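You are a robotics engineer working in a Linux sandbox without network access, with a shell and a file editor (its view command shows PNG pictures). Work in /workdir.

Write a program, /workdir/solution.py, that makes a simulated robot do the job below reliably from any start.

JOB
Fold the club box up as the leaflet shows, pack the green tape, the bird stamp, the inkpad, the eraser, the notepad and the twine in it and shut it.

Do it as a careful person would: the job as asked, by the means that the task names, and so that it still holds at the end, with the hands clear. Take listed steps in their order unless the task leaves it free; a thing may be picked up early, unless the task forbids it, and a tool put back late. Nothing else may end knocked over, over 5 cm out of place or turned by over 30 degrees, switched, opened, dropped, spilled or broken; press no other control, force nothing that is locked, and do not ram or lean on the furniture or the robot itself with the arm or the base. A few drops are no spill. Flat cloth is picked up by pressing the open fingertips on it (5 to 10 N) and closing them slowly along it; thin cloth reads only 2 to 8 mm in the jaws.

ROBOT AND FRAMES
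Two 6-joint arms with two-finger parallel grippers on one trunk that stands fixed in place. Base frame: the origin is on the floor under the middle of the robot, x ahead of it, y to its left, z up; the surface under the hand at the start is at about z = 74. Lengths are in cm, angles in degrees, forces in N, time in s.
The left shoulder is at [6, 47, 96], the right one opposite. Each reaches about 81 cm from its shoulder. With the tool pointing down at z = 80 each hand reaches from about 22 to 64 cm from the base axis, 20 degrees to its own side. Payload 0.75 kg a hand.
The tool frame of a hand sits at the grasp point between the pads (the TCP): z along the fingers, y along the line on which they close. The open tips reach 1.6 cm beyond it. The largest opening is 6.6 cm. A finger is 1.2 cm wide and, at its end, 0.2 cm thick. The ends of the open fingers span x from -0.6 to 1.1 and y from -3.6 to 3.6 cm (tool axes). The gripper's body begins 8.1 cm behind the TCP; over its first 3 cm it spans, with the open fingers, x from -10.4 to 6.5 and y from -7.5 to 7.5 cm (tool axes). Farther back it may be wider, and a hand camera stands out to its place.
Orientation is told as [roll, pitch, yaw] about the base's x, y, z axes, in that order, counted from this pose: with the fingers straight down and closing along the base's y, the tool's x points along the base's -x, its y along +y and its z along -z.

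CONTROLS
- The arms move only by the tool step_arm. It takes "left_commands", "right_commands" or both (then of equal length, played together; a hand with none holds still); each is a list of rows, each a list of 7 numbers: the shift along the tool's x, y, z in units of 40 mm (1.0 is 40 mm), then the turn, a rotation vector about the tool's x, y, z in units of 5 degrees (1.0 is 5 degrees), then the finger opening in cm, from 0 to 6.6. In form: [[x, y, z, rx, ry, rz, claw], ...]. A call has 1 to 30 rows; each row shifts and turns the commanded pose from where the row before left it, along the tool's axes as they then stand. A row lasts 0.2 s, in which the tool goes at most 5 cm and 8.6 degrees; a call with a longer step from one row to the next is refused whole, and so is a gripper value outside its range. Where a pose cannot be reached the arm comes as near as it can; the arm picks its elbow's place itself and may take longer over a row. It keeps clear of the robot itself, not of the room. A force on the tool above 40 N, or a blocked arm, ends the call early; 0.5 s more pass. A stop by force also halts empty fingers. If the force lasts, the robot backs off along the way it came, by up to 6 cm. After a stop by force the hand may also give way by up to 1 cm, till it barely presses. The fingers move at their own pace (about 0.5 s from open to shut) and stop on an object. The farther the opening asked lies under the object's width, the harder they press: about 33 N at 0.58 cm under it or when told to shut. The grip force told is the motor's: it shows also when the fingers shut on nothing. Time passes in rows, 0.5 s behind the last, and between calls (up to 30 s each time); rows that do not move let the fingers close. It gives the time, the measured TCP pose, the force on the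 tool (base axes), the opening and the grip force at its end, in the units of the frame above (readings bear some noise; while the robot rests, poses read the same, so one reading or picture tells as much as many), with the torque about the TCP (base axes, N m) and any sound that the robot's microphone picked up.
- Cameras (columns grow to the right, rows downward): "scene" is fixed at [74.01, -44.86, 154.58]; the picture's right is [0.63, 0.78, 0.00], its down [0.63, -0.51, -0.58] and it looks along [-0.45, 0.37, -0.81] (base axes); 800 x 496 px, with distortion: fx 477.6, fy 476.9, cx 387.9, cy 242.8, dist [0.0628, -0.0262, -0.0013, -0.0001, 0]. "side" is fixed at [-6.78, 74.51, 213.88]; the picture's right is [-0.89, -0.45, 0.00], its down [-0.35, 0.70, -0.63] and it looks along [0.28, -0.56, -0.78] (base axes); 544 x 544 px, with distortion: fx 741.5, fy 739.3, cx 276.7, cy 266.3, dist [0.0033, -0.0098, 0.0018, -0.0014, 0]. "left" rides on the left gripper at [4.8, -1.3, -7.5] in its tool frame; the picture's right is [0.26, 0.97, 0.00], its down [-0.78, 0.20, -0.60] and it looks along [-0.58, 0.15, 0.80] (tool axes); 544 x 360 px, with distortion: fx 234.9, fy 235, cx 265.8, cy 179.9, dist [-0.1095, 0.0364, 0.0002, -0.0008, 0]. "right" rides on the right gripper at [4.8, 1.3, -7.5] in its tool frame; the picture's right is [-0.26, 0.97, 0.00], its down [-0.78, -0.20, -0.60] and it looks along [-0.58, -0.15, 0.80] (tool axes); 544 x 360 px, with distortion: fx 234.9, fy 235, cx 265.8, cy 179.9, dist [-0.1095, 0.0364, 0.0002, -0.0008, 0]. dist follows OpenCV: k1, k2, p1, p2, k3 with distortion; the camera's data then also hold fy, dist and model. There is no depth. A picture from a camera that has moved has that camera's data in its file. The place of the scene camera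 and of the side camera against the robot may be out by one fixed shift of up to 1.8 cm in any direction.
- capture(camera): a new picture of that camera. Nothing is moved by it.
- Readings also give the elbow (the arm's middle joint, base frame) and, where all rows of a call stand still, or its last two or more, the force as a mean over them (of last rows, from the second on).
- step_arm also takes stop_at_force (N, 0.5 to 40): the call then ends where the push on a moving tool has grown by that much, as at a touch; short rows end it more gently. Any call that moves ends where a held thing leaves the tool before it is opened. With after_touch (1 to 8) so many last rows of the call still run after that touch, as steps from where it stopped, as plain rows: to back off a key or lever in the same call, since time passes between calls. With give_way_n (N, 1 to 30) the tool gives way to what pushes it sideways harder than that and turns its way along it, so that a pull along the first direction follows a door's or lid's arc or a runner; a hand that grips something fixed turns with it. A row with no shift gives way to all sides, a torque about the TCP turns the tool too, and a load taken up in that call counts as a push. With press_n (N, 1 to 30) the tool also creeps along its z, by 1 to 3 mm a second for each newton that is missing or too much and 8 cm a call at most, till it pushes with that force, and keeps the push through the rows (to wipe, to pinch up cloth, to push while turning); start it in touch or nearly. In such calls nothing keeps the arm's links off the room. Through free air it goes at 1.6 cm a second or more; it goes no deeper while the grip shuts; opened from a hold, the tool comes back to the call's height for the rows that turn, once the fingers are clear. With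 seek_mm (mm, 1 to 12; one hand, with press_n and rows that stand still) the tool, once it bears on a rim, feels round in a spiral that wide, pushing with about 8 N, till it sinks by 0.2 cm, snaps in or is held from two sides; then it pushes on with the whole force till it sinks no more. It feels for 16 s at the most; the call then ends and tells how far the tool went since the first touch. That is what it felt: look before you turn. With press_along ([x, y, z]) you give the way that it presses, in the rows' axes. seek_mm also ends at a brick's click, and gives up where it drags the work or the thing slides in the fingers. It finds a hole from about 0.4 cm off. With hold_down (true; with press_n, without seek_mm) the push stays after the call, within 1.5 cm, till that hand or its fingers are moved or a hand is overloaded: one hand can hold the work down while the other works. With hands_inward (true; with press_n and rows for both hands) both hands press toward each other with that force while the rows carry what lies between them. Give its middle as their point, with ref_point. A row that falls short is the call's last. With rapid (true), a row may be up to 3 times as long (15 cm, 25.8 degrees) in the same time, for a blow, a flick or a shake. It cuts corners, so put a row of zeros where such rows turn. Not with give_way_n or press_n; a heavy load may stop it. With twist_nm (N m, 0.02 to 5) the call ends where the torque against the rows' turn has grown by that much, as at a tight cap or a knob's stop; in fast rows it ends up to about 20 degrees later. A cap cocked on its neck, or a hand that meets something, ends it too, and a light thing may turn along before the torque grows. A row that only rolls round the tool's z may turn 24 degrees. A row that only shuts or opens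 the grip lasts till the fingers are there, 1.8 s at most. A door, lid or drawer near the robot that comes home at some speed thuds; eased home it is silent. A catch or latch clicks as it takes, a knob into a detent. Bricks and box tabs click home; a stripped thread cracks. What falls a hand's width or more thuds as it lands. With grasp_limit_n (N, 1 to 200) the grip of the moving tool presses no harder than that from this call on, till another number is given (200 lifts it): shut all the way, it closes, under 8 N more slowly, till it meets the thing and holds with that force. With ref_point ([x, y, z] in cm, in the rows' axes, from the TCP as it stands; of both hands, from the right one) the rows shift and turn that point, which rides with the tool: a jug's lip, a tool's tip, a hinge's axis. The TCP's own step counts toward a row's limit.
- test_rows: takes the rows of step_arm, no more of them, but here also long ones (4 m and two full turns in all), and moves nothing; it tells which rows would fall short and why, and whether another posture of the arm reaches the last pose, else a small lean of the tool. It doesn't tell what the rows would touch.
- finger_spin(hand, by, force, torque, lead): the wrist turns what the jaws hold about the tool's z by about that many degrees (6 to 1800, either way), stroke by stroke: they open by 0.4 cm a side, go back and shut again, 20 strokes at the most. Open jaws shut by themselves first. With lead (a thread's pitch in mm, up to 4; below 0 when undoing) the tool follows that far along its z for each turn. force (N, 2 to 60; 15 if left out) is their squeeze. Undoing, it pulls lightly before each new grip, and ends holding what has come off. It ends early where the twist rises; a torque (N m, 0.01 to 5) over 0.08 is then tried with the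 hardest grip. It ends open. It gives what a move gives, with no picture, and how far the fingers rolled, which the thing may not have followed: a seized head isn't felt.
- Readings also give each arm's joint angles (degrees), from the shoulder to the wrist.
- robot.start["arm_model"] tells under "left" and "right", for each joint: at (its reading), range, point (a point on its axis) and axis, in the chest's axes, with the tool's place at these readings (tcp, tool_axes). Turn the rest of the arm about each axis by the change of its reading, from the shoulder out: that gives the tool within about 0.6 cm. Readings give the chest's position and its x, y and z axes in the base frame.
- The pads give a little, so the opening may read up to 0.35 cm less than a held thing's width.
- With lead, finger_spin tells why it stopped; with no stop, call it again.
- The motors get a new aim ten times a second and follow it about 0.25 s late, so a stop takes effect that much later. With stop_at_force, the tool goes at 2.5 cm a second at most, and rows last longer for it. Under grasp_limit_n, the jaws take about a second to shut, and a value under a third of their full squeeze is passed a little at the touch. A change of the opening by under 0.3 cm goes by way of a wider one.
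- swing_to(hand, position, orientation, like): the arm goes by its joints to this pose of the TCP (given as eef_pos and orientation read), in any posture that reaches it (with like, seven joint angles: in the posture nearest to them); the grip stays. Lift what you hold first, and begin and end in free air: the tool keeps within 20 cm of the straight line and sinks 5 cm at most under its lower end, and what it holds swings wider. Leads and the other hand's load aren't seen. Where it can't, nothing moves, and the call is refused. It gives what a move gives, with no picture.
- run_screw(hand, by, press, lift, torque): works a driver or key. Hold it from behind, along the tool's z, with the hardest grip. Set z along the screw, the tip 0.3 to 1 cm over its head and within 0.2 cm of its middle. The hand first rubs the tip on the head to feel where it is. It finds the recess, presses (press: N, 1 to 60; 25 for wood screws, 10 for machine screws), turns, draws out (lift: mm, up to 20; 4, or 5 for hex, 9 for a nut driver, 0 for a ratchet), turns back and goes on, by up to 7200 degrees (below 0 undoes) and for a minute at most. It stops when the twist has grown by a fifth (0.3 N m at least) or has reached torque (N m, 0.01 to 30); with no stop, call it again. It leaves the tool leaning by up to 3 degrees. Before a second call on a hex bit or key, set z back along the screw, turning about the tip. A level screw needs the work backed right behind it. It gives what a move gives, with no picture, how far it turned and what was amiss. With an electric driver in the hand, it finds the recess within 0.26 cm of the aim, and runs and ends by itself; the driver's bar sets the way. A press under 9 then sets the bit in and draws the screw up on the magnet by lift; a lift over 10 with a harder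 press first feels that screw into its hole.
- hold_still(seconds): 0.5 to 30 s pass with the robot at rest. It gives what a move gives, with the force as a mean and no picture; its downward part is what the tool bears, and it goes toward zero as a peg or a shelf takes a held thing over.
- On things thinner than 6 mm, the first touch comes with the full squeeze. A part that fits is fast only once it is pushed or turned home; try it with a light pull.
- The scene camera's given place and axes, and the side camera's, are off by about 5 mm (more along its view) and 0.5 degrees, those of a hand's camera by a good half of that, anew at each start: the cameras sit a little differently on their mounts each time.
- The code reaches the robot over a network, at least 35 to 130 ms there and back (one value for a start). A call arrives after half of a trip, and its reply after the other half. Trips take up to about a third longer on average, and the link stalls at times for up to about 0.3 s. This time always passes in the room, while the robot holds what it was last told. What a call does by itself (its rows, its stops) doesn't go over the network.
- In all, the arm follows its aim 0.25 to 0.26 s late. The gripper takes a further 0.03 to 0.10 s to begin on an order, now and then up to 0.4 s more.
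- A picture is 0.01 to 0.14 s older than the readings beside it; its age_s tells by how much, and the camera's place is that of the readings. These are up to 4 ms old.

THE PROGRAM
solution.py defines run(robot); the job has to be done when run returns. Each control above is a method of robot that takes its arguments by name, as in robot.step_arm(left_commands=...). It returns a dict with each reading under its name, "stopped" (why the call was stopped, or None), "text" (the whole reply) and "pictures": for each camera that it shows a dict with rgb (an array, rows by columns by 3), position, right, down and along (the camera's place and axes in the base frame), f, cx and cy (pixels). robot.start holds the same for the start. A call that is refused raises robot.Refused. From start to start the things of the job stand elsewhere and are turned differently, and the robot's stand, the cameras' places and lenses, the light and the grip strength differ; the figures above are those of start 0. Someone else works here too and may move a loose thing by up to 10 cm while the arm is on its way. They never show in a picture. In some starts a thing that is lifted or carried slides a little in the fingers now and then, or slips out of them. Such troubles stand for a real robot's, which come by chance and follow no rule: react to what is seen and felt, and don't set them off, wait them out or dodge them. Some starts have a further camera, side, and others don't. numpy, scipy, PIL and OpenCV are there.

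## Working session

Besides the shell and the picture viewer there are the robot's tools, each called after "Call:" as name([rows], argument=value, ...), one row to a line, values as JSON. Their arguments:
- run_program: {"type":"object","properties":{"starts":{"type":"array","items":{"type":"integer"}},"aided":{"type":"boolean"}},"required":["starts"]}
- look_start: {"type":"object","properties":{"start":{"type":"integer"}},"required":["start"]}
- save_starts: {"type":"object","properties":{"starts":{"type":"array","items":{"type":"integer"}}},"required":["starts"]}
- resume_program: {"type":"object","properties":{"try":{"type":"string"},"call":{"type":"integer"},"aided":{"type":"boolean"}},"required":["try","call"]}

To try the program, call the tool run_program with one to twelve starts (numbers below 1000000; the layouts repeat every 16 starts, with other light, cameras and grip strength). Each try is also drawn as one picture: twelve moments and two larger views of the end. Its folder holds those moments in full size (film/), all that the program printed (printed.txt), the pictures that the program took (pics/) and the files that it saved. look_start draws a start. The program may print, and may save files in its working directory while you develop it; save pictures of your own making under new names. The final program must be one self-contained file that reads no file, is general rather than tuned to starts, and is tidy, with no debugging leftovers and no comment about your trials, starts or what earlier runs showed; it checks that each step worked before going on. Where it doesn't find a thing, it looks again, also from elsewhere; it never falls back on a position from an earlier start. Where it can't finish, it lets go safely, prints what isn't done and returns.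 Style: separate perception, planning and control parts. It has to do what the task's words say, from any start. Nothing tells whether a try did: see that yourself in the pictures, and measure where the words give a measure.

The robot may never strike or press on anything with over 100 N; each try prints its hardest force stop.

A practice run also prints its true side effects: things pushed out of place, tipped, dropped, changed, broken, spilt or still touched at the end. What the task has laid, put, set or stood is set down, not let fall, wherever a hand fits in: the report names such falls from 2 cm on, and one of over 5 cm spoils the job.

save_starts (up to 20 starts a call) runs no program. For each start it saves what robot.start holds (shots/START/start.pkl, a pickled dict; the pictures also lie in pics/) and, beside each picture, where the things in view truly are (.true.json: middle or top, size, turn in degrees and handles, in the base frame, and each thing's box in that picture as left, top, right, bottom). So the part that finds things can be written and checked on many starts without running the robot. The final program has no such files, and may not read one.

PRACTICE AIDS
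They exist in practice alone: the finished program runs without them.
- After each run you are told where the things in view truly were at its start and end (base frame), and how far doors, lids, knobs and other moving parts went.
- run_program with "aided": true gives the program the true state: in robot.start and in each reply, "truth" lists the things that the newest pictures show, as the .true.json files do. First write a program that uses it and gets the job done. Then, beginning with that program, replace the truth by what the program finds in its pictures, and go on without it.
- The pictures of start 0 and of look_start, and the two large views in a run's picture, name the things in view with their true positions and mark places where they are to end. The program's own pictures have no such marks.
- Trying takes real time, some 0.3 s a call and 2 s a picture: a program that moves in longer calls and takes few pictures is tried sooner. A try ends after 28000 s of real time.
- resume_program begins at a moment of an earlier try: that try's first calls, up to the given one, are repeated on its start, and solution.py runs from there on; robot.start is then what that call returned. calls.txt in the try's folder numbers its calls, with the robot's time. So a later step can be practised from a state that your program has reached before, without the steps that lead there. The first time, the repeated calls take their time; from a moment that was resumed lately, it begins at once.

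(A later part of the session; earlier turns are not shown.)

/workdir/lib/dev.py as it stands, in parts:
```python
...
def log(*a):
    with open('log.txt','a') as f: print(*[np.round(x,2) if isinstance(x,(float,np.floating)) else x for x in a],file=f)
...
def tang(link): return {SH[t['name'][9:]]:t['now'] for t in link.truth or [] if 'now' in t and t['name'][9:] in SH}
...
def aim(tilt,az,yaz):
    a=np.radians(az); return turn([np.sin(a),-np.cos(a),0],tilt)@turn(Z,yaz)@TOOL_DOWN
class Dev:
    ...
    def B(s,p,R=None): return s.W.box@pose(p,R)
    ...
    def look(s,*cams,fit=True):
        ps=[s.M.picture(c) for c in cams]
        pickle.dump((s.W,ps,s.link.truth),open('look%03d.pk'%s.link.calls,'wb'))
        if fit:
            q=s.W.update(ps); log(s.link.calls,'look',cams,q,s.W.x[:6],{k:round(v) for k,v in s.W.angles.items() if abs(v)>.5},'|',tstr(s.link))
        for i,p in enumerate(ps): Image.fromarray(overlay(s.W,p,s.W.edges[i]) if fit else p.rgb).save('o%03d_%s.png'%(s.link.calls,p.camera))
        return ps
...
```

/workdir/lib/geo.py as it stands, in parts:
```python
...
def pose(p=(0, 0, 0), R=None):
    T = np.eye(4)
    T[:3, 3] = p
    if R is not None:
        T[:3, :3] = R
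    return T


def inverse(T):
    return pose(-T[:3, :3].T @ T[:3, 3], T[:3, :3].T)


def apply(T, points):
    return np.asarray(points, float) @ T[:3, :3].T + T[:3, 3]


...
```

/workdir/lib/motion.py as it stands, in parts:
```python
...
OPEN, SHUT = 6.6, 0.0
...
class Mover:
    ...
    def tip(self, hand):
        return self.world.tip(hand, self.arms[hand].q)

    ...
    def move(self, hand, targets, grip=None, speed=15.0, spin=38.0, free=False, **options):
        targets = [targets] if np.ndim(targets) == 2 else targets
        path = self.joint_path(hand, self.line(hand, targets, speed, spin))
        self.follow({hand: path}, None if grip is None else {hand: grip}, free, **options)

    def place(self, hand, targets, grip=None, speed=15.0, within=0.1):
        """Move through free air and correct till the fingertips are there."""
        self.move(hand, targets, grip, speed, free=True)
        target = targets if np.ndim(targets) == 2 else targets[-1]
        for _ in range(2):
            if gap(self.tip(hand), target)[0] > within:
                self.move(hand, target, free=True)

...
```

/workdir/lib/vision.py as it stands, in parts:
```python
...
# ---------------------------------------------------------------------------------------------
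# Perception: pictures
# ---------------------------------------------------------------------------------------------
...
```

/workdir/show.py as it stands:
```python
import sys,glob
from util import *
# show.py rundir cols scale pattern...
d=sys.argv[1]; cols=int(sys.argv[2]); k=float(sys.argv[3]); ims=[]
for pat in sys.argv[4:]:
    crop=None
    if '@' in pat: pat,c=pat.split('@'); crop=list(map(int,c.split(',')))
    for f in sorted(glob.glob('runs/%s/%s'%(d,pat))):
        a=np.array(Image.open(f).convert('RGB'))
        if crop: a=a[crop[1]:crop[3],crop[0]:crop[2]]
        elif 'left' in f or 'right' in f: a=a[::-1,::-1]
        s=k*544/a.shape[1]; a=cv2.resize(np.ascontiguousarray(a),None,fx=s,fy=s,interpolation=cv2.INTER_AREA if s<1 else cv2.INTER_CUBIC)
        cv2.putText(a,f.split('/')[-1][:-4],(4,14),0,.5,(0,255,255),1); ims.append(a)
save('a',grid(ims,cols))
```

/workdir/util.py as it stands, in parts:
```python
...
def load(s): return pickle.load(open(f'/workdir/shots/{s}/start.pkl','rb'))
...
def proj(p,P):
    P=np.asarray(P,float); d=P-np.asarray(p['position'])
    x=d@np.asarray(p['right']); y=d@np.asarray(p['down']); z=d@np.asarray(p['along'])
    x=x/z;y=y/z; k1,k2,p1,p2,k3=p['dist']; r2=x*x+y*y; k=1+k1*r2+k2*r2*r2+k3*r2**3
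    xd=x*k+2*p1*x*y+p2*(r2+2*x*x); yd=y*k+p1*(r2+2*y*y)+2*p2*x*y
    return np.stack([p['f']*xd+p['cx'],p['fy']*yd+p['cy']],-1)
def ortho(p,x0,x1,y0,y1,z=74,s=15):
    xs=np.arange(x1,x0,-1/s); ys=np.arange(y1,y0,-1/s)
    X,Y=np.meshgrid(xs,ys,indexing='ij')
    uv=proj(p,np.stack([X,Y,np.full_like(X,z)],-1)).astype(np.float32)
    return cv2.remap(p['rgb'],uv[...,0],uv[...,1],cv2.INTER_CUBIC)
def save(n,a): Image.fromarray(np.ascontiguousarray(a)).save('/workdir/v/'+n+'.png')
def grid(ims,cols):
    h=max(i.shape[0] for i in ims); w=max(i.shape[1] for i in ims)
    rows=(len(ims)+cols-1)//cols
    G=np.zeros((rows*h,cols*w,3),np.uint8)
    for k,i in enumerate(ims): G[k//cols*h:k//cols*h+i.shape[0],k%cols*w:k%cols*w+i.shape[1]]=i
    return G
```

Call:
run_program(starts=[0], aided=true)

```text
start 0: the program ran to its end; ended at 54 s after 51 calls; force stops 0; side effects: club box is still touched; picture: runs/006_start0/film.png
truly, at the start (base frame, cm): club box middle [39.0, -12.1, 74.1], turned -84.0 degrees; green tape middle [31.0, 9.5, 74.9], turned -33.0 degrees; club box inside top [39.2, -12.0, 74.3], turned -84.0 degrees; bird stamp middle [36.7, -41.3, 75.0], turned 105.0 degrees; inkpad middle [48.3, -32.4, 74.9], turned 150.0 degrees; eraser middle [43.7, 7.7, 74.8], turned 138.0 degrees; notepad middle [51.2, 19.7, 74.8], turned -13.0 degrees; twine middle [48.1, -43.7, 75.0], turned -168.0 degrees; club box left side middle [37.8, -0.7, 74.1], turned to 0.0 degrees (shut 90.0, open 0.0); club box left front ear middle [29.7, -1.6, 74.1], turned to -0.0 degrees (shut 90.0, open 0.0); club box right front ear middle [32.1, -24.2, 74.1], turned to -0.0 degrees (shut 90.0, open 0.0); club box right side middle [40.2, -23.4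, 74.1], turned to 0.0 degrees (shut 90.0, open 0.0); club box left back ear middle [45.6, 0.1, 74.1], turned to 0.0 degrees (shut 90.0, open 0.0); club box right back ear middle [48.0, -22.6, 74.1], turned to 0.0 degrees (shut 90.0, open 0.0); club box front wall middle [31.1, -12.9, 74.1], turned to -0.0 degrees (shut 90.0, open 0.0); club box left lid wing middle [53.4, -0.2, 74.1], turned to 0.0 degrees (shut 90.0, open 0.0)
truly, at the end (base frame, cm): club box middle [39.2, -12.3, 74.1], turned -84.0 degrees; club box inside top [39.4, -12.3, 74.3], turned -84.0 degrees; bird stamp middle [36.7, -41.3, 75.0], turned 105.0 degrees; inkpad middle [48.3, -32.4, 74.9], turned 150.0 degrees; eraser middle [43.7, 7.7, 74.8], turned 138.0 degrees; notepad middle [51.2, 19.7, 74.8], turned -13.0 degrees; twine middle [48.1, -43.7, 75.0], turned -168.0 degrees; club box left side middle [37.9, -0.9, 74.2], turned to 0.2 degrees (shut 90.0, open 0.0); club box left front ear middle [29.8, -1.9, 74.2], turned to 0.0 degrees (shut 90.0, open 0.0); club box front wall middle [31.3, -13.2, 74.1], turned to 0.0 degrees (shut 90.0, open 0.0); club box left back ear middle [45.7, -0.1, 74.2], turned to 0.0 degrees (shut 90.0, open 0.0); club box right side middle [40.5, -23.6, 74.2], turned to 1.0 degrees (shut 90.0, open 0.0); club box wall top middle [28.7, -13.5, 74.2], turned to -0.0 degrees (shut 90.0, open 0.0); club box back wall middle [47.1, -11.4, 74.1], turned to 0.0 degrees (shut 90.0, open 0.0); club box inner wall middle [26.2, -13.8, 74.2], turned to -0.0 degrees (shut 90.0, open 0.0); club box right back ear middle [48.3, -22.7, 74.2], turned to 0.0 degrees (shut 90.0, open 0.0)
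truly, parts that move: club box left side turns from 90 (shut) to 0 (open) degrees: 0 at the start, 0 to 0.2 on the way, 0.2 at the end; club box left front ear turns from 90 (shut) to 0 (open) degrees: -0 at the start, -0 to -0 on the way, 0 at the end; club box right front ear turns from 90 (shut) to 0 (open) degrees: -0 at the start, -0 to -0 on the way, 0 at the end; club box right side turns from 90 (shut) to 0 (open) degrees: 0 at the start, 0 to 2.9 on the way, 1 at the end; club box left back ear turns from 90 (shut) to 0 (open) degrees: 0 at the start, 0 to 0 on the way, 0 at the end; club box right back ear turns from 90 (shut) to 0 (open) degrees: 0 at the start, 0 to 0 on the way, 0 at the end; club box front wall turns from 90 (shut) to 0 (open) degrees: -0 at the start, -0 to -0 on the way, 0 at the end; club box left lid wing turns from 90 (shut) to 0 (open) degrees: 0 at the start, 0 to 0 on the way, 0 at the end
```

```bash
cd /workdir; cat runs/006_start0/log.txt; python3 show.py 006_start0 3 1 'o*.png'
```

```text
mount 0.98 [0.22 0.1  0.6 ]
mount 1.0 [-0.06 -0.26  0.14]
fit 0.89 [ 39.   -12.1   74.    -0.     0.     6.06]
4 look ('right',) 0.82 [ 39.   -12.1   74.    -0.    -0.     6.03] {} | box [39.0, -12.1, 74.1] -84.0 t0
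8 look ('right',) 0.77 [ 39.   -12.1   74.    -0.    -0.     6.09] {} | box [39.0, -12.1, 74.1] -84.0 t0
14 look ('left',) 0.87 [ 39.   -12.1   74.    -0.    -0.     6.11] {} | box [39.0, -12.1, 74.1] -84.0 t0
16 look ('left',) 0.92 [ 39.   -12.1   74.    -0.    -0.     6.12] {} | box [39.0, -12.1, 74.1] -84.0 t0
16  l tip [-2.05  7.09  3.  ] F [ 1.95 -0.61  1.2 ] w 6.59 | box [39.0, -12.1, 74.1] -84.0 t0
19  l tip [-1.89  6.96  1.1 ] F [ 3.89 -5.95 -5.9 ] w 0.0 | box [39.0, -12.1, 74.1] -84.0 t0
20 0.6 l tip [-1.96  6.98  0.65] F [-2.63  4.51  4.4 ] w 0.0 | box [39.0, -12.1, 74.1] -84.0 t0
21 0.4 l tip [-1.99  6.96  0.49] F [-2.98  3.14  5.3 ] w 0.0 | box [39.0, -12.1, 74.1] -84.0 t0
22 0.2 l tip [-2.01  6.92  0.35] F [-3.14  3.55  4.8 ] w 0.0 | box [39.0, -12.1, 74.1] -84.0 t0
23 0 l tip [-1.97  6.83  0.32] F [-1.82  3.61  5.2 ] w 0.0 | box [39.1, -12.1, 74.1] -84.0 t0
24 -0.1 l tip [-1.94  6.78  0.31] F [-2.86  5.23  7.3 ] w 0.0 | box [39.1, -12.2, 74.1] -84.0 t0
26 look ('right',) 0.98 [ 39.   -12.1   74.    -0.    -0.     6.12] {} | box [39.1, -12.2, 74.1] -84.0 t0
CK a 26
29  r tip [  0.13 -11.37   0.97] F [ 3.65  1.22 -2.7 ] w 6.59 | box [39.1, -12.2, 74.1] -84.0 t0
30 0.5 r tip [  0.23 -11.39   0.68] F [ 7.3   3.34 -4.7 ] w 6.59 | box [39.1, -12.3, 74.1] -84.0 t0
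31 0.3 r tip [  0.14 -11.39   0.4 ] F [-1.74 -1.22  1.7 ] w 6.59 | box [39.1, -12.3, 74.1] -84.0 t0
32 0.1 r tip [  0.07 -11.42   0.23] F [-1.65 -1.33  3.5 ] w 6.59 | box [39.1, -12.3, 74.1] -84.0 t0
33 0 r tip [  0.03 -11.45   0.14] F [-0.87 -0.61  3.3 ] w 6.59 | box [39.1, -12.3, 74.1] -84.0 t0
34 -0.1 r tip [  0.03 -11.45   0.13] F [-0.78 -0.72  5.9 ] w 6.59 | box [39.1, -12.3, 74.1] -84.0 t0
35 -14.2 r tip [  0.1  -10.95   0.12] F [-7.01 -4.38  3.7 ] w 6.59 | box [39.1, -12.3, 74.1] -84.0 t0
36 -13.9 r tip [  0.18 -10.63   0.13] F [-6.18 -5.07  3.6 ] w 6.59 | box [39.1, -12.3, 74.1] -84.0 t0
37 -13.6 r tip [  0.23 -10.43   0.11] F [-6.84 -6.61  3.6 ] w 6.59 | box [39.2, -12.3, 74.1] -84.0 t0
38 -13.4 r tip [  0.23 -10.41   0.12] F [-6.62 -6.43  2.7 ] w 6.59 | box [39.2, -12.3, 74.1] -84.0 t0
40 5 r tip [  0.26 -10.39   0.31] F [ 1.98 -3.13 -5.5 ] w 6.59 | box [39.2, -12.3, 74.2] -84.0 t0 side-=3
41 10 r tip [ 0.23 -9.98  0.81] F [-2.03 -1.09 -5.2 ] w 6.59 | box [39.2, -12.3, 74.1] -84.0 t0 side-=1
42 15 r tip [ 0.21 -9.87  1.26] F [-0.87  0.29 -5.5 ] w 6.59 | box [39.2, -12.3, 74.1] -84.0 t0 side-=1
43 25 r tip [ 0.1  -9.64  1.89] F [-0.78 -0.72 -5.6 ] w 6.59 | box [39.2, -12.3, 74.1] -84.0 t0 side-=1
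44 35 r tip [ 0.13 -9.25  2.43] F [-0.79 -1.73 -4.5 ] w 6.59 | box [39.2, -12.3, 74.1] -84.0 t0 side-=1
45 50 r tip [ 0.1  -8.51  3.28] F [-1.7  -0.82 -4.5 ] w 6.59 | box [39.2, -12.3, 74.1] -84.0 t0 side-=1
46 70 r tip [ 0.12 -7.26  4.01] F [-6.85 -4.8   1.  ] w 6.59 | box [39.2, -12.3, 74.1] -84.0 t0 side-=1
47 90 r tip [ 0.15 -5.86  4.27] F [-6.03 -3.68  1.6 ] w 6.59 | box [39.2, -12.3, 74.1] -84.0 t0 side-=1
50  r tip [ 0.17 -6.77  8.93] F [-0.23 -0.28 -5.  ] w 6.59 | box [39.2, -12.3, 74.1] -84.0 t0 side-=1
```

View /workdir/v/a.png

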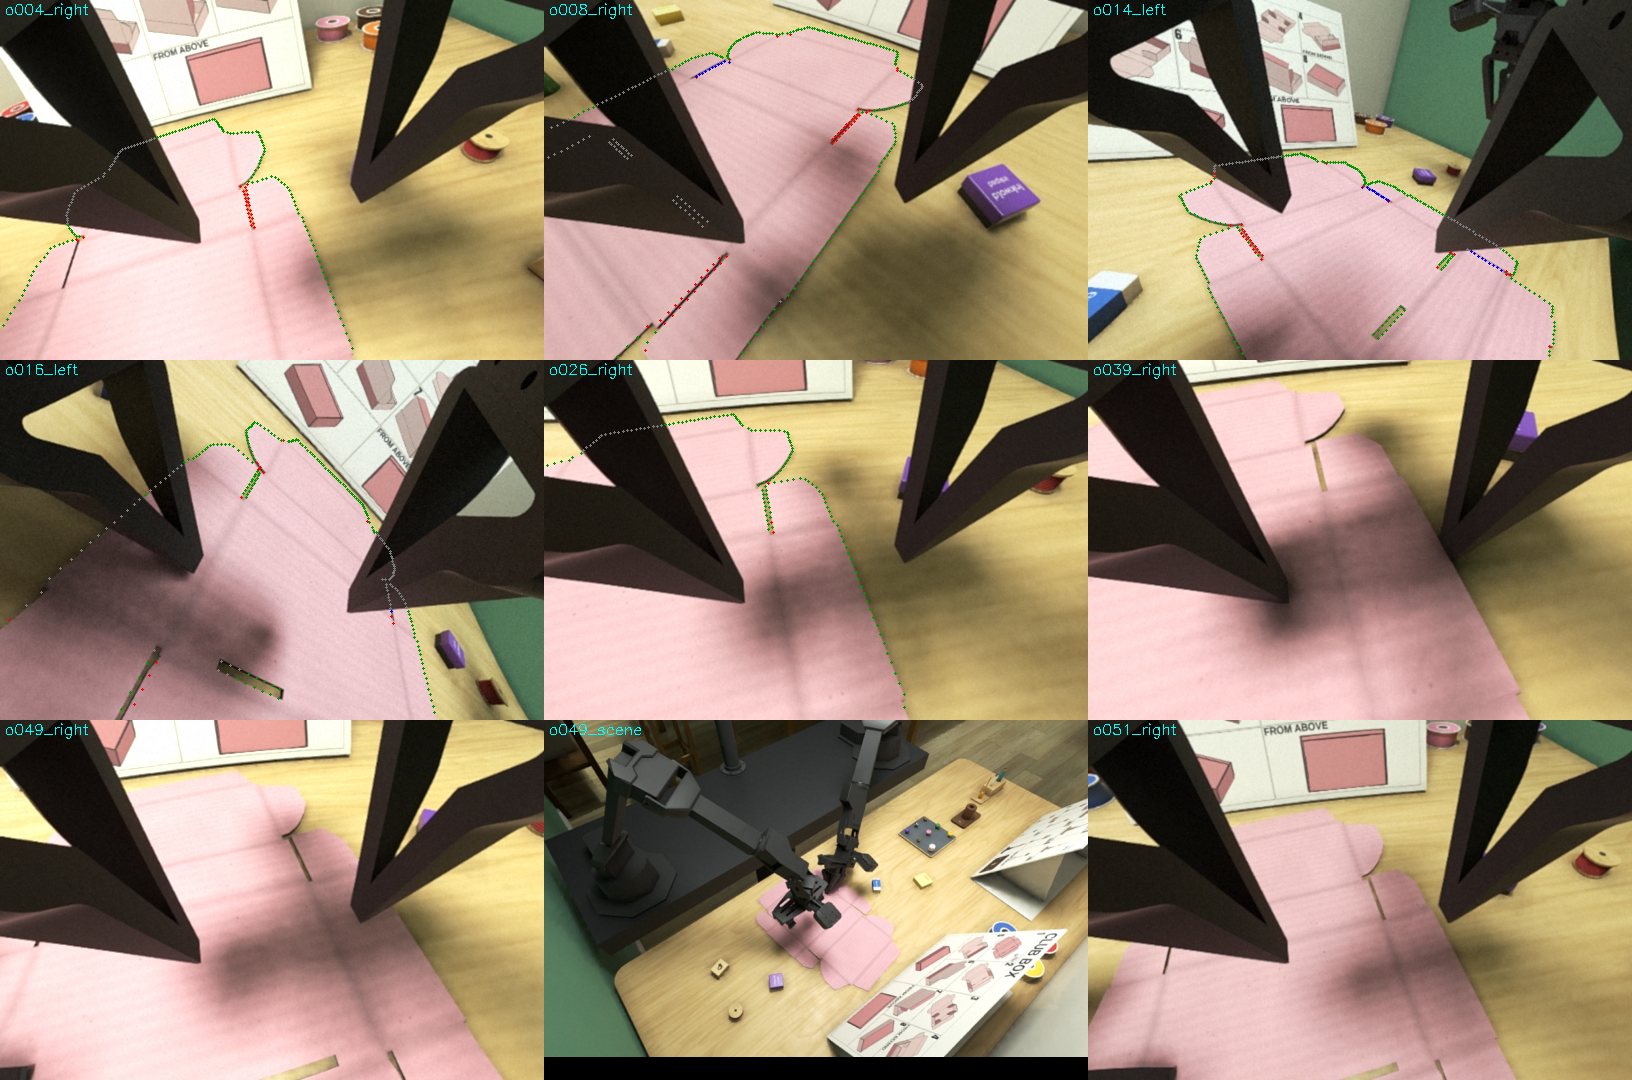

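```bash
cd /workdir; cat > solution.py <<'E'
import sys; sys.path[:0]=['/workdir/lib']
from dev import *
@guard
def run(robot):
    d=Dev(robot,'006_start0/a'); M=d.M; B=d.B; W=d.W
    M.move('left',B([-2,7,-.5],aim(40,-70,0))); d.st('left')
    for tilt,g,push in[(2,OPEN,.7),(15,OPEN,.5),(30,OPEN,.5),(45,OPEN,.5),(20,SHUT,.5),(35,SHUT,.5)]:
        t=[t for t in d.link.truth if t['name']=='club box'][0]; W.x[:2]=t['centre'][:2]; W.x[5]=t['yaw']+90
        R=aim(tilt,90,0); F=lambda y,z:B([0,y,z],R)@pose([0,g/2,0])
        log('---',tilt,g,push)
        def st(tag):
            p=apply(inverse(W.box)@M.tip('right'),[0,-g/2,0]); log('  ',tag,p[1:],(inverse(W.box)[:3,:3]@M.arms['right'].force)[1:],tang(d.link).get('side-'),[t['centre'] for t in d.link.truth if t['name']=='club box'])
        M.place('right',[F(-12,6),F(-14.6,1)],g)
        M.move('right',F(-14.6,-.15),speed=2); st('down')
        M.move('right',F(-13.68+push,-.1),speed=2); st('in')
        for a in(2,4,7,12,20,35):
            r=4.53-push; M.move('right',F(-9.15-r*np.cos(np.radians(a)),4.53*np.sin(np.radians(a))),speed=1.5); st(a)
        M.move('right',F(-14,4),free=True); st('off')
        if tang(d.link).get('side-',0)>3:
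            d.look('right',fit=False)
            M.move('right',[F(-12.6,6),F(-12.6,.1),F(-12.6,3)],speed=8); st('flat')
E
```

```text
(no output)
```

Call:
resume_program(try="006_start0", call=26, aided=true)

```text
start 0: the program ran to its end; ended at 120 s after 74 calls; force stops 0; side effects: club box is still touched; picture: runs/007_start0/film.png
truly, at the start (base frame, cm): club box middle [39.0, -12.1, 74.1], turned -84.0 degrees; green tape middle [31.0, 9.5, 74.9], turned -33.0 degrees; club box inside top [39.2, -12.0, 74.3], turned -84.0 degrees; bird stamp middle [36.7, -41.3, 75.0], turned 105.0 degrees; inkpad middle [48.3, -32.4, 74.9], turned 150.0 degrees; eraser middle [43.7, 7.7, 74.8], turned 138.0 degrees; notepad middle [51.2, 19.7, 74.8], turned -13.0 degrees; twine middle [48.1, -43.7, 75.0], turned -168.0 degrees; club box left side middle [37.8, -0.7, 74.1], turned to 0.0 degrees (shut 90.0, open 0.0); club box left front ear middle [29.7, -1.6, 74.1], turned to -0.0 degrees (shut 90.0, open 0.0); club box right front ear middle [32.1, -24.2, 74.1], turned to -0.0 degrees (shut 90.0, open 0.0); club box right side middle [40.2, -23.4, 74.1], turned to 0.0 degrees (shut 90.0, open 0.0); club box left back ear middle [45.6, 0.1, 74.1], turned to 0.0 degrees (shut 90.0, open 0.0); club box right back ear middle [48.0, -22.6, 74.1], turned to 0.0 degrees (shut 90.0, open 0.0); club box front wall middle [31.1, -12.9, 74.1], turned to -0.0 degrees (shut 90.0, open 0.0); club box left lid wing middle [53.4, -0.2, 74.1], turned to 0.0 degrees (shut 90.0, open 0.0)
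truly, at the end (base frame, cm): club box middle [39.3, -12.5, 74.1], turned -84.0 degrees; green tape middle [31.0, 9.5, 74.9], turned -33.0 degrees; club box inside top [39.5, -12.4, 74.3], turned -84.0 degrees; bird stamp middle [36.7, -41.3, 75.0], turned 105.0 degrees; inkpad middle [48.3, -32.4, 74.9], turned 150.0 degrees; eraser middle [43.7, 7.7, 74.8], turned 138.0 degrees; notepad middle [51.2, 19.7, 74.8], turned -13.0 degrees; twine middle [48.1, -43.7, 75.0], turned -168.0 degrees; club box left side middle [38.1, -1.1, 74.2], turned to 1.0 degrees (shut 90.0, open 0.0); club box right side middle [40.6, -23.8, 74.4], turned to 6.2 degrees (shut 90.0, open 0.0); club box left front ear middle [29.9, -2.0, 74.2], turned to 0.1 degrees (shut 90.0, open 0.0); club box right back ear middle [48.4, -22.9, 74.4], turned to 0.0 degrees (shut 90.0, open 0.0); club box right front ear middle [32.5, -24.7, 74.4], turned to -0.1 degrees (shut 90.0, open 0.0); club box front wall middle [31.4, -13.3, 74.2], turned to 0.2 degrees (shut 90.0, open 0.0); club box left back ear middle [45.9, -0.3, 74.2], turned to 0.0 degrees (shut 90.0, open 0.0); club box wall top middle [28.9, -13.6, 74.2], turned to -0.0 degrees (shut 90.0, open 0.0)
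truly, parts that move: club box left side turns from 90 (shut) to 0 (open) degrees: 0 at the start, 0 to 2.7 on the way, 1 at the end; club box left front ear turns from 90 (shut) to 0 (open) degrees: -0 at the start, -0 to 0.1 on the way, 0.1 at the end; club box right front ear turns from 90 (shut) to 0 (open) degrees: -0 at the start, -0.1 to -0 on the way, -0.1 at the end; club box right side turns from 90 (shut) to 0 (open) degrees: 0 at the start, 0 to 23.6 on the way, 6.2 at the end; club box left back ear turns from 90 (shut) to 0 (open) degrees: 0 at the start, 0 to 0 on the way, 0 at the end; club box right back ear turns from 90 (shut) to 0 (open) degrees: 0 at the start, 0 to 0 on the way, 0 at the end; club box front wall turns from 90 (shut) to 0 (open) degrees: -0 at the start, -0 to 0.4 on the way, 0.2 at the end; club box left lid wing turns from 90 (shut) to 0 (open) degrees: 0 at the start, 0 to 0 on the way, 0 at the end
```

```bash
cd /workdir; cat $(ls -d runs/* | tail -1)/log.txt
```

```text
27  l tip [-1.88  6.63  0.33] F [-2.35  6.19  8.9 ] w 0.0 | box [39.2, -12.3, 74.1] -84.0 t0
--- 2 6.6 0.7
   down [-14.32  -0.06] [-1.71  5.4 ] 0.0 [[39.2, -12.4, 74.1]]
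   in [-13.59  -0.01] [-10.23   8.4 ] 0.2 [[39.3, -12.4, 74.1]]
   2 [-13.55   0.03] [-5.42 -4.7 ] 0.8 [[39.3, -12.4, 74.1]]
   4 [-13.55   0.05] [-4.92 -5.5 ] 1.2 [[39.3, -12.3, 74.1]]
   7 [-13.56   0.21] [-4.58 -5.7 ] 3.1 [[39.3, -12.4, 74.2]]
   12 [-13.49   0.64] [-0.38 -5.9 ] 1.8 [[39.3, -12.3, 74.1]]
   20 [-12.75   1.4 ] [-0.33 -5.2 ] 0.4 [[39.3, -12.3, 74.1]]
   35 [-12.3    2.38] [-0.74 -4.9 ] 0.4 [[39.3, -12.4, 74.1]]
   off [-14.11   3.89] [ 3.74 -4.7 ] 0.4 [[39.3, -12.4, 74.1]]
--- 15 6.6 0.5
   down [-14.52  -0.01] [-5.09  9.1 ] 0.4 [[39.3, -12.4, 74.1]]
   in [-13.55  -0.03] [-6.44  5.9 ] 0.4 [[39.3, -12.4, 74.1]]
   2 [-13.49   0.01] [-2.73 -5.8 ] 0.9 [[39.3, -12.4, 74.1]]
   4 [-13.49   0.12] [-3.17 -5.7 ] 2.3 [[39.3, -12.4, 74.1]]
   7 [-13.51   0.38] [-2.67 -5.2 ] 2.5 [[39.3, -12.4, 74.1]]
   12 [-13.04   0.85] [-0.04 -5.6 ] 1.1 [[39.3, -12.4, 74.1]]
   20 [-12.86   1.49] [-1.09 -5.5 ] 1.1 [[39.3, -12.4, 74.1]]
   35 [-12.42   2.54] [-0.67 -5.5 ] 1.1 [[39.3, -12.4, 74.1]]
   off [-13.94   3.94] [ 2.82 -3.5 ] 1.1 [[39.3, -12.4, 74.1]]
--- 30 6.6 0.5
   down [-14.57   0.02] [-4.37 12.6 ] 1.1 [[39.3, -12.4, 74.1]]
   in [-13.97   0.01] [-13.84  16.1 ] 1.1 [[39.3, -12.4, 74.1]]
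   2 [-13.54   0.02] [-3.45 -4.9 ] 1.1 [[39.3, -12.4, 74.1]]
   4 [-13.54   0.08] [-2.43 -5.9 ] 1.6 [[39.3, -12.4, 74.1]]
   7 [-13.52   0.28] [-3.56 -5.6 ] 2.1 [[39.3, -12.4, 74.1]]
   12 [-13.1    0.77] [ 0.36 -4.9 ] 1.2 [[39.3, -12.4, 74.1]]
   20 [-12.9    1.48] [-0.83 -4.9 ] 1.2 [[39.3, -12.4, 74.1]]
   35 [-12.47   2.44] [-0.06 -4.2 ] 1.2 [[39.3, -12.4, 74.1]]
   off [-14.02   3.87] [ 2.21 -4.3 ] 1.2 [[39.3, -12.4, 74.1]]
--- 45 6.6 0.5
   down [-14.63   0.02] [-2.42 10.9 ] 1.2 [[39.3, -12.4, 74.1]]
   in [-14.13   0.02] [-4.54  3.  ] 1.2 [[39.3, -12.4, 74.1]]
   2 [-13.56   0.06] [-3.46 -5.4 ] 1.5 [[39.3, -12.4, 74.1]]
   4 [-13.59   0.14] [-2.99 -5.9 ] 2.7 [[39.3, -12.4, 74.2]]
   7 [-13.55   0.32] [-3.14 -6.9 ] 4.7 [[39.3, -12.4, 74.2]]
   12 [-13.53   0.64] [-4.17 -7.6 ] 7.1 [[39.3, -12.4, 74.2]]
   20 [-13.48   1.21] [-4.33 -7.3 ] 10.1 [[39.3, -12.4, 74.3]]
   35 [-13.3    2.18] [-6.56 -6.7 ] 17.3 [[39.3, -12.4, 74.5]]
   off [-13.99   3.95] [ 1.2 -5.2] 1.9 [[39.3, -12.4, 74.1]]
--- 20 0.0 0.5
   down [-14.45  -0.05] [-2.14  8.3 ] 1.9 [[39.3, -12.4, 74.1]]
   in [-13.94  -0.05] [-10.8  11.2] 1.9 [[39.3, -12.4, 74.1]]
   2 [-13.6    0.04] [-1.93 -0.4 ] 4.0 [[39.3, -12.4, 74.1]]
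   4 [-13.62   0.17] [-3.01 -1.2 ] 5.6 [[39.3, -12.4, 74.1]]
   7 [-13.58   0.37] [-1.7 -7. ] 8.0 [[39.3, -12.4, 74.2]]
   12 [-13.59   0.75] [-1.45 -7.  ] 10.2 [[39.3, -12.4, 74.2]]
   20 [-13.51   1.28] [-5.1 -7.2] 13.7 [[39.3, -12.4, 74.3]]
   35 [-13.33   2.26] [-5.96 -6.8 ] 19.5 [[39.3, -12.4, 74.6]]
   off [-13.92   4.01] [ 1.92 -4.7 ] 3.7 [[39.3, -12.4, 74.1]]
   flat [-12.57   2.94] [-0.68 -4.5 ] 3.7 [[39.3, -12.4, 74.1]]
--- 35 0.0 0.5
   down [-14.51  -0.05] [-3.31 10.8 ] 3.7 [[39.3, -12.4, 74.1]]
   in [-14.09  -0.06] [-8.23  6.4 ] 3.7 [[39.3, -12.4, 74.1]]
   2 [-13.6    0.02] [-3.19 -6.1 ] 4.8 [[39.3, -12.4, 74.1]]
   4 [-13.6    0.12] [-1.4 -6.1] 6.1 [[39.3, -12.4, 74.1]]
   7 [-13.58   0.33] [-1.3 -6.4] 8.5 [[39.3, -12.4, 74.2]]
   12 [-13.55   0.65] [-2.32 -6.2 ] 11.0 [[39.3, -12.4, 74.2]]
   20 [-13.49   1.2 ] [-3.62 -7.5 ] 14.9 [[39.3, -12.4, 74.3]]
   35 [-13.24   2.15] [-4.35 -7.7 ] 23.6 [[39.4, -12.4, 74.4]]
   off [-14.01   3.82] [ 1.08 -5.2 ] 6.2 [[39.3, -12.5, 74.1]]
   flat [-12.64   3.01] [ 0.84 -4.5 ] 6.2 [[39.3, -12.5, 74.1]]
```

```bash
cd /workdir; cat > t8.py <<'E'
from util import *
ims=[]
for s in [0,3,4,8,9,10,11,13]:
    st=load(s); c='side' if s in(10,) else 'scene'
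    o=ortho(st['pictures'][c],5,85,-55,35,s=5).copy()
    for x in range(10,85,10):
        cv2.putText(o,str(x),(0,(85-x)*5+4),0,.4,(255,255,255))
        for y in range(-50,35,10): cv2.circle(o,((35-y)*5,(85-x)*5),1,(255,0,0),-1)
    cv2.putText(o,'start %d'%s,(200,14),0,.5,(0,255,255)); ims.append(o)
save('a',grid(ims,4))
# platform front edges from several cameras
ims=[]
for s,c in [(0,'scene'),(12,'side'),(13,'scene'),(14,'side')]:
    p=load(s)['pictures'][c]; im=(255*(p['rgb']/255.)**.5).astype(np.uint8)
    for x,z,col in[(16,83.3,(255,0,0)),(18,83.3,(0,255,0)),(20,83.3,(0,0,255)),(18,78,(255,255,0))]:
        for u in proj(p,[[x,y,z] for y in range(-50,50,2)]): cv2.circle(im,(int(u[0]),int(u[1])),1,col,-1)
    ims.append(im[:400,:544] if c=='side' else im[:400,200:744])
save('b',grid(ims,2))
E
python3 t8.py
```

```text
(no output)
```

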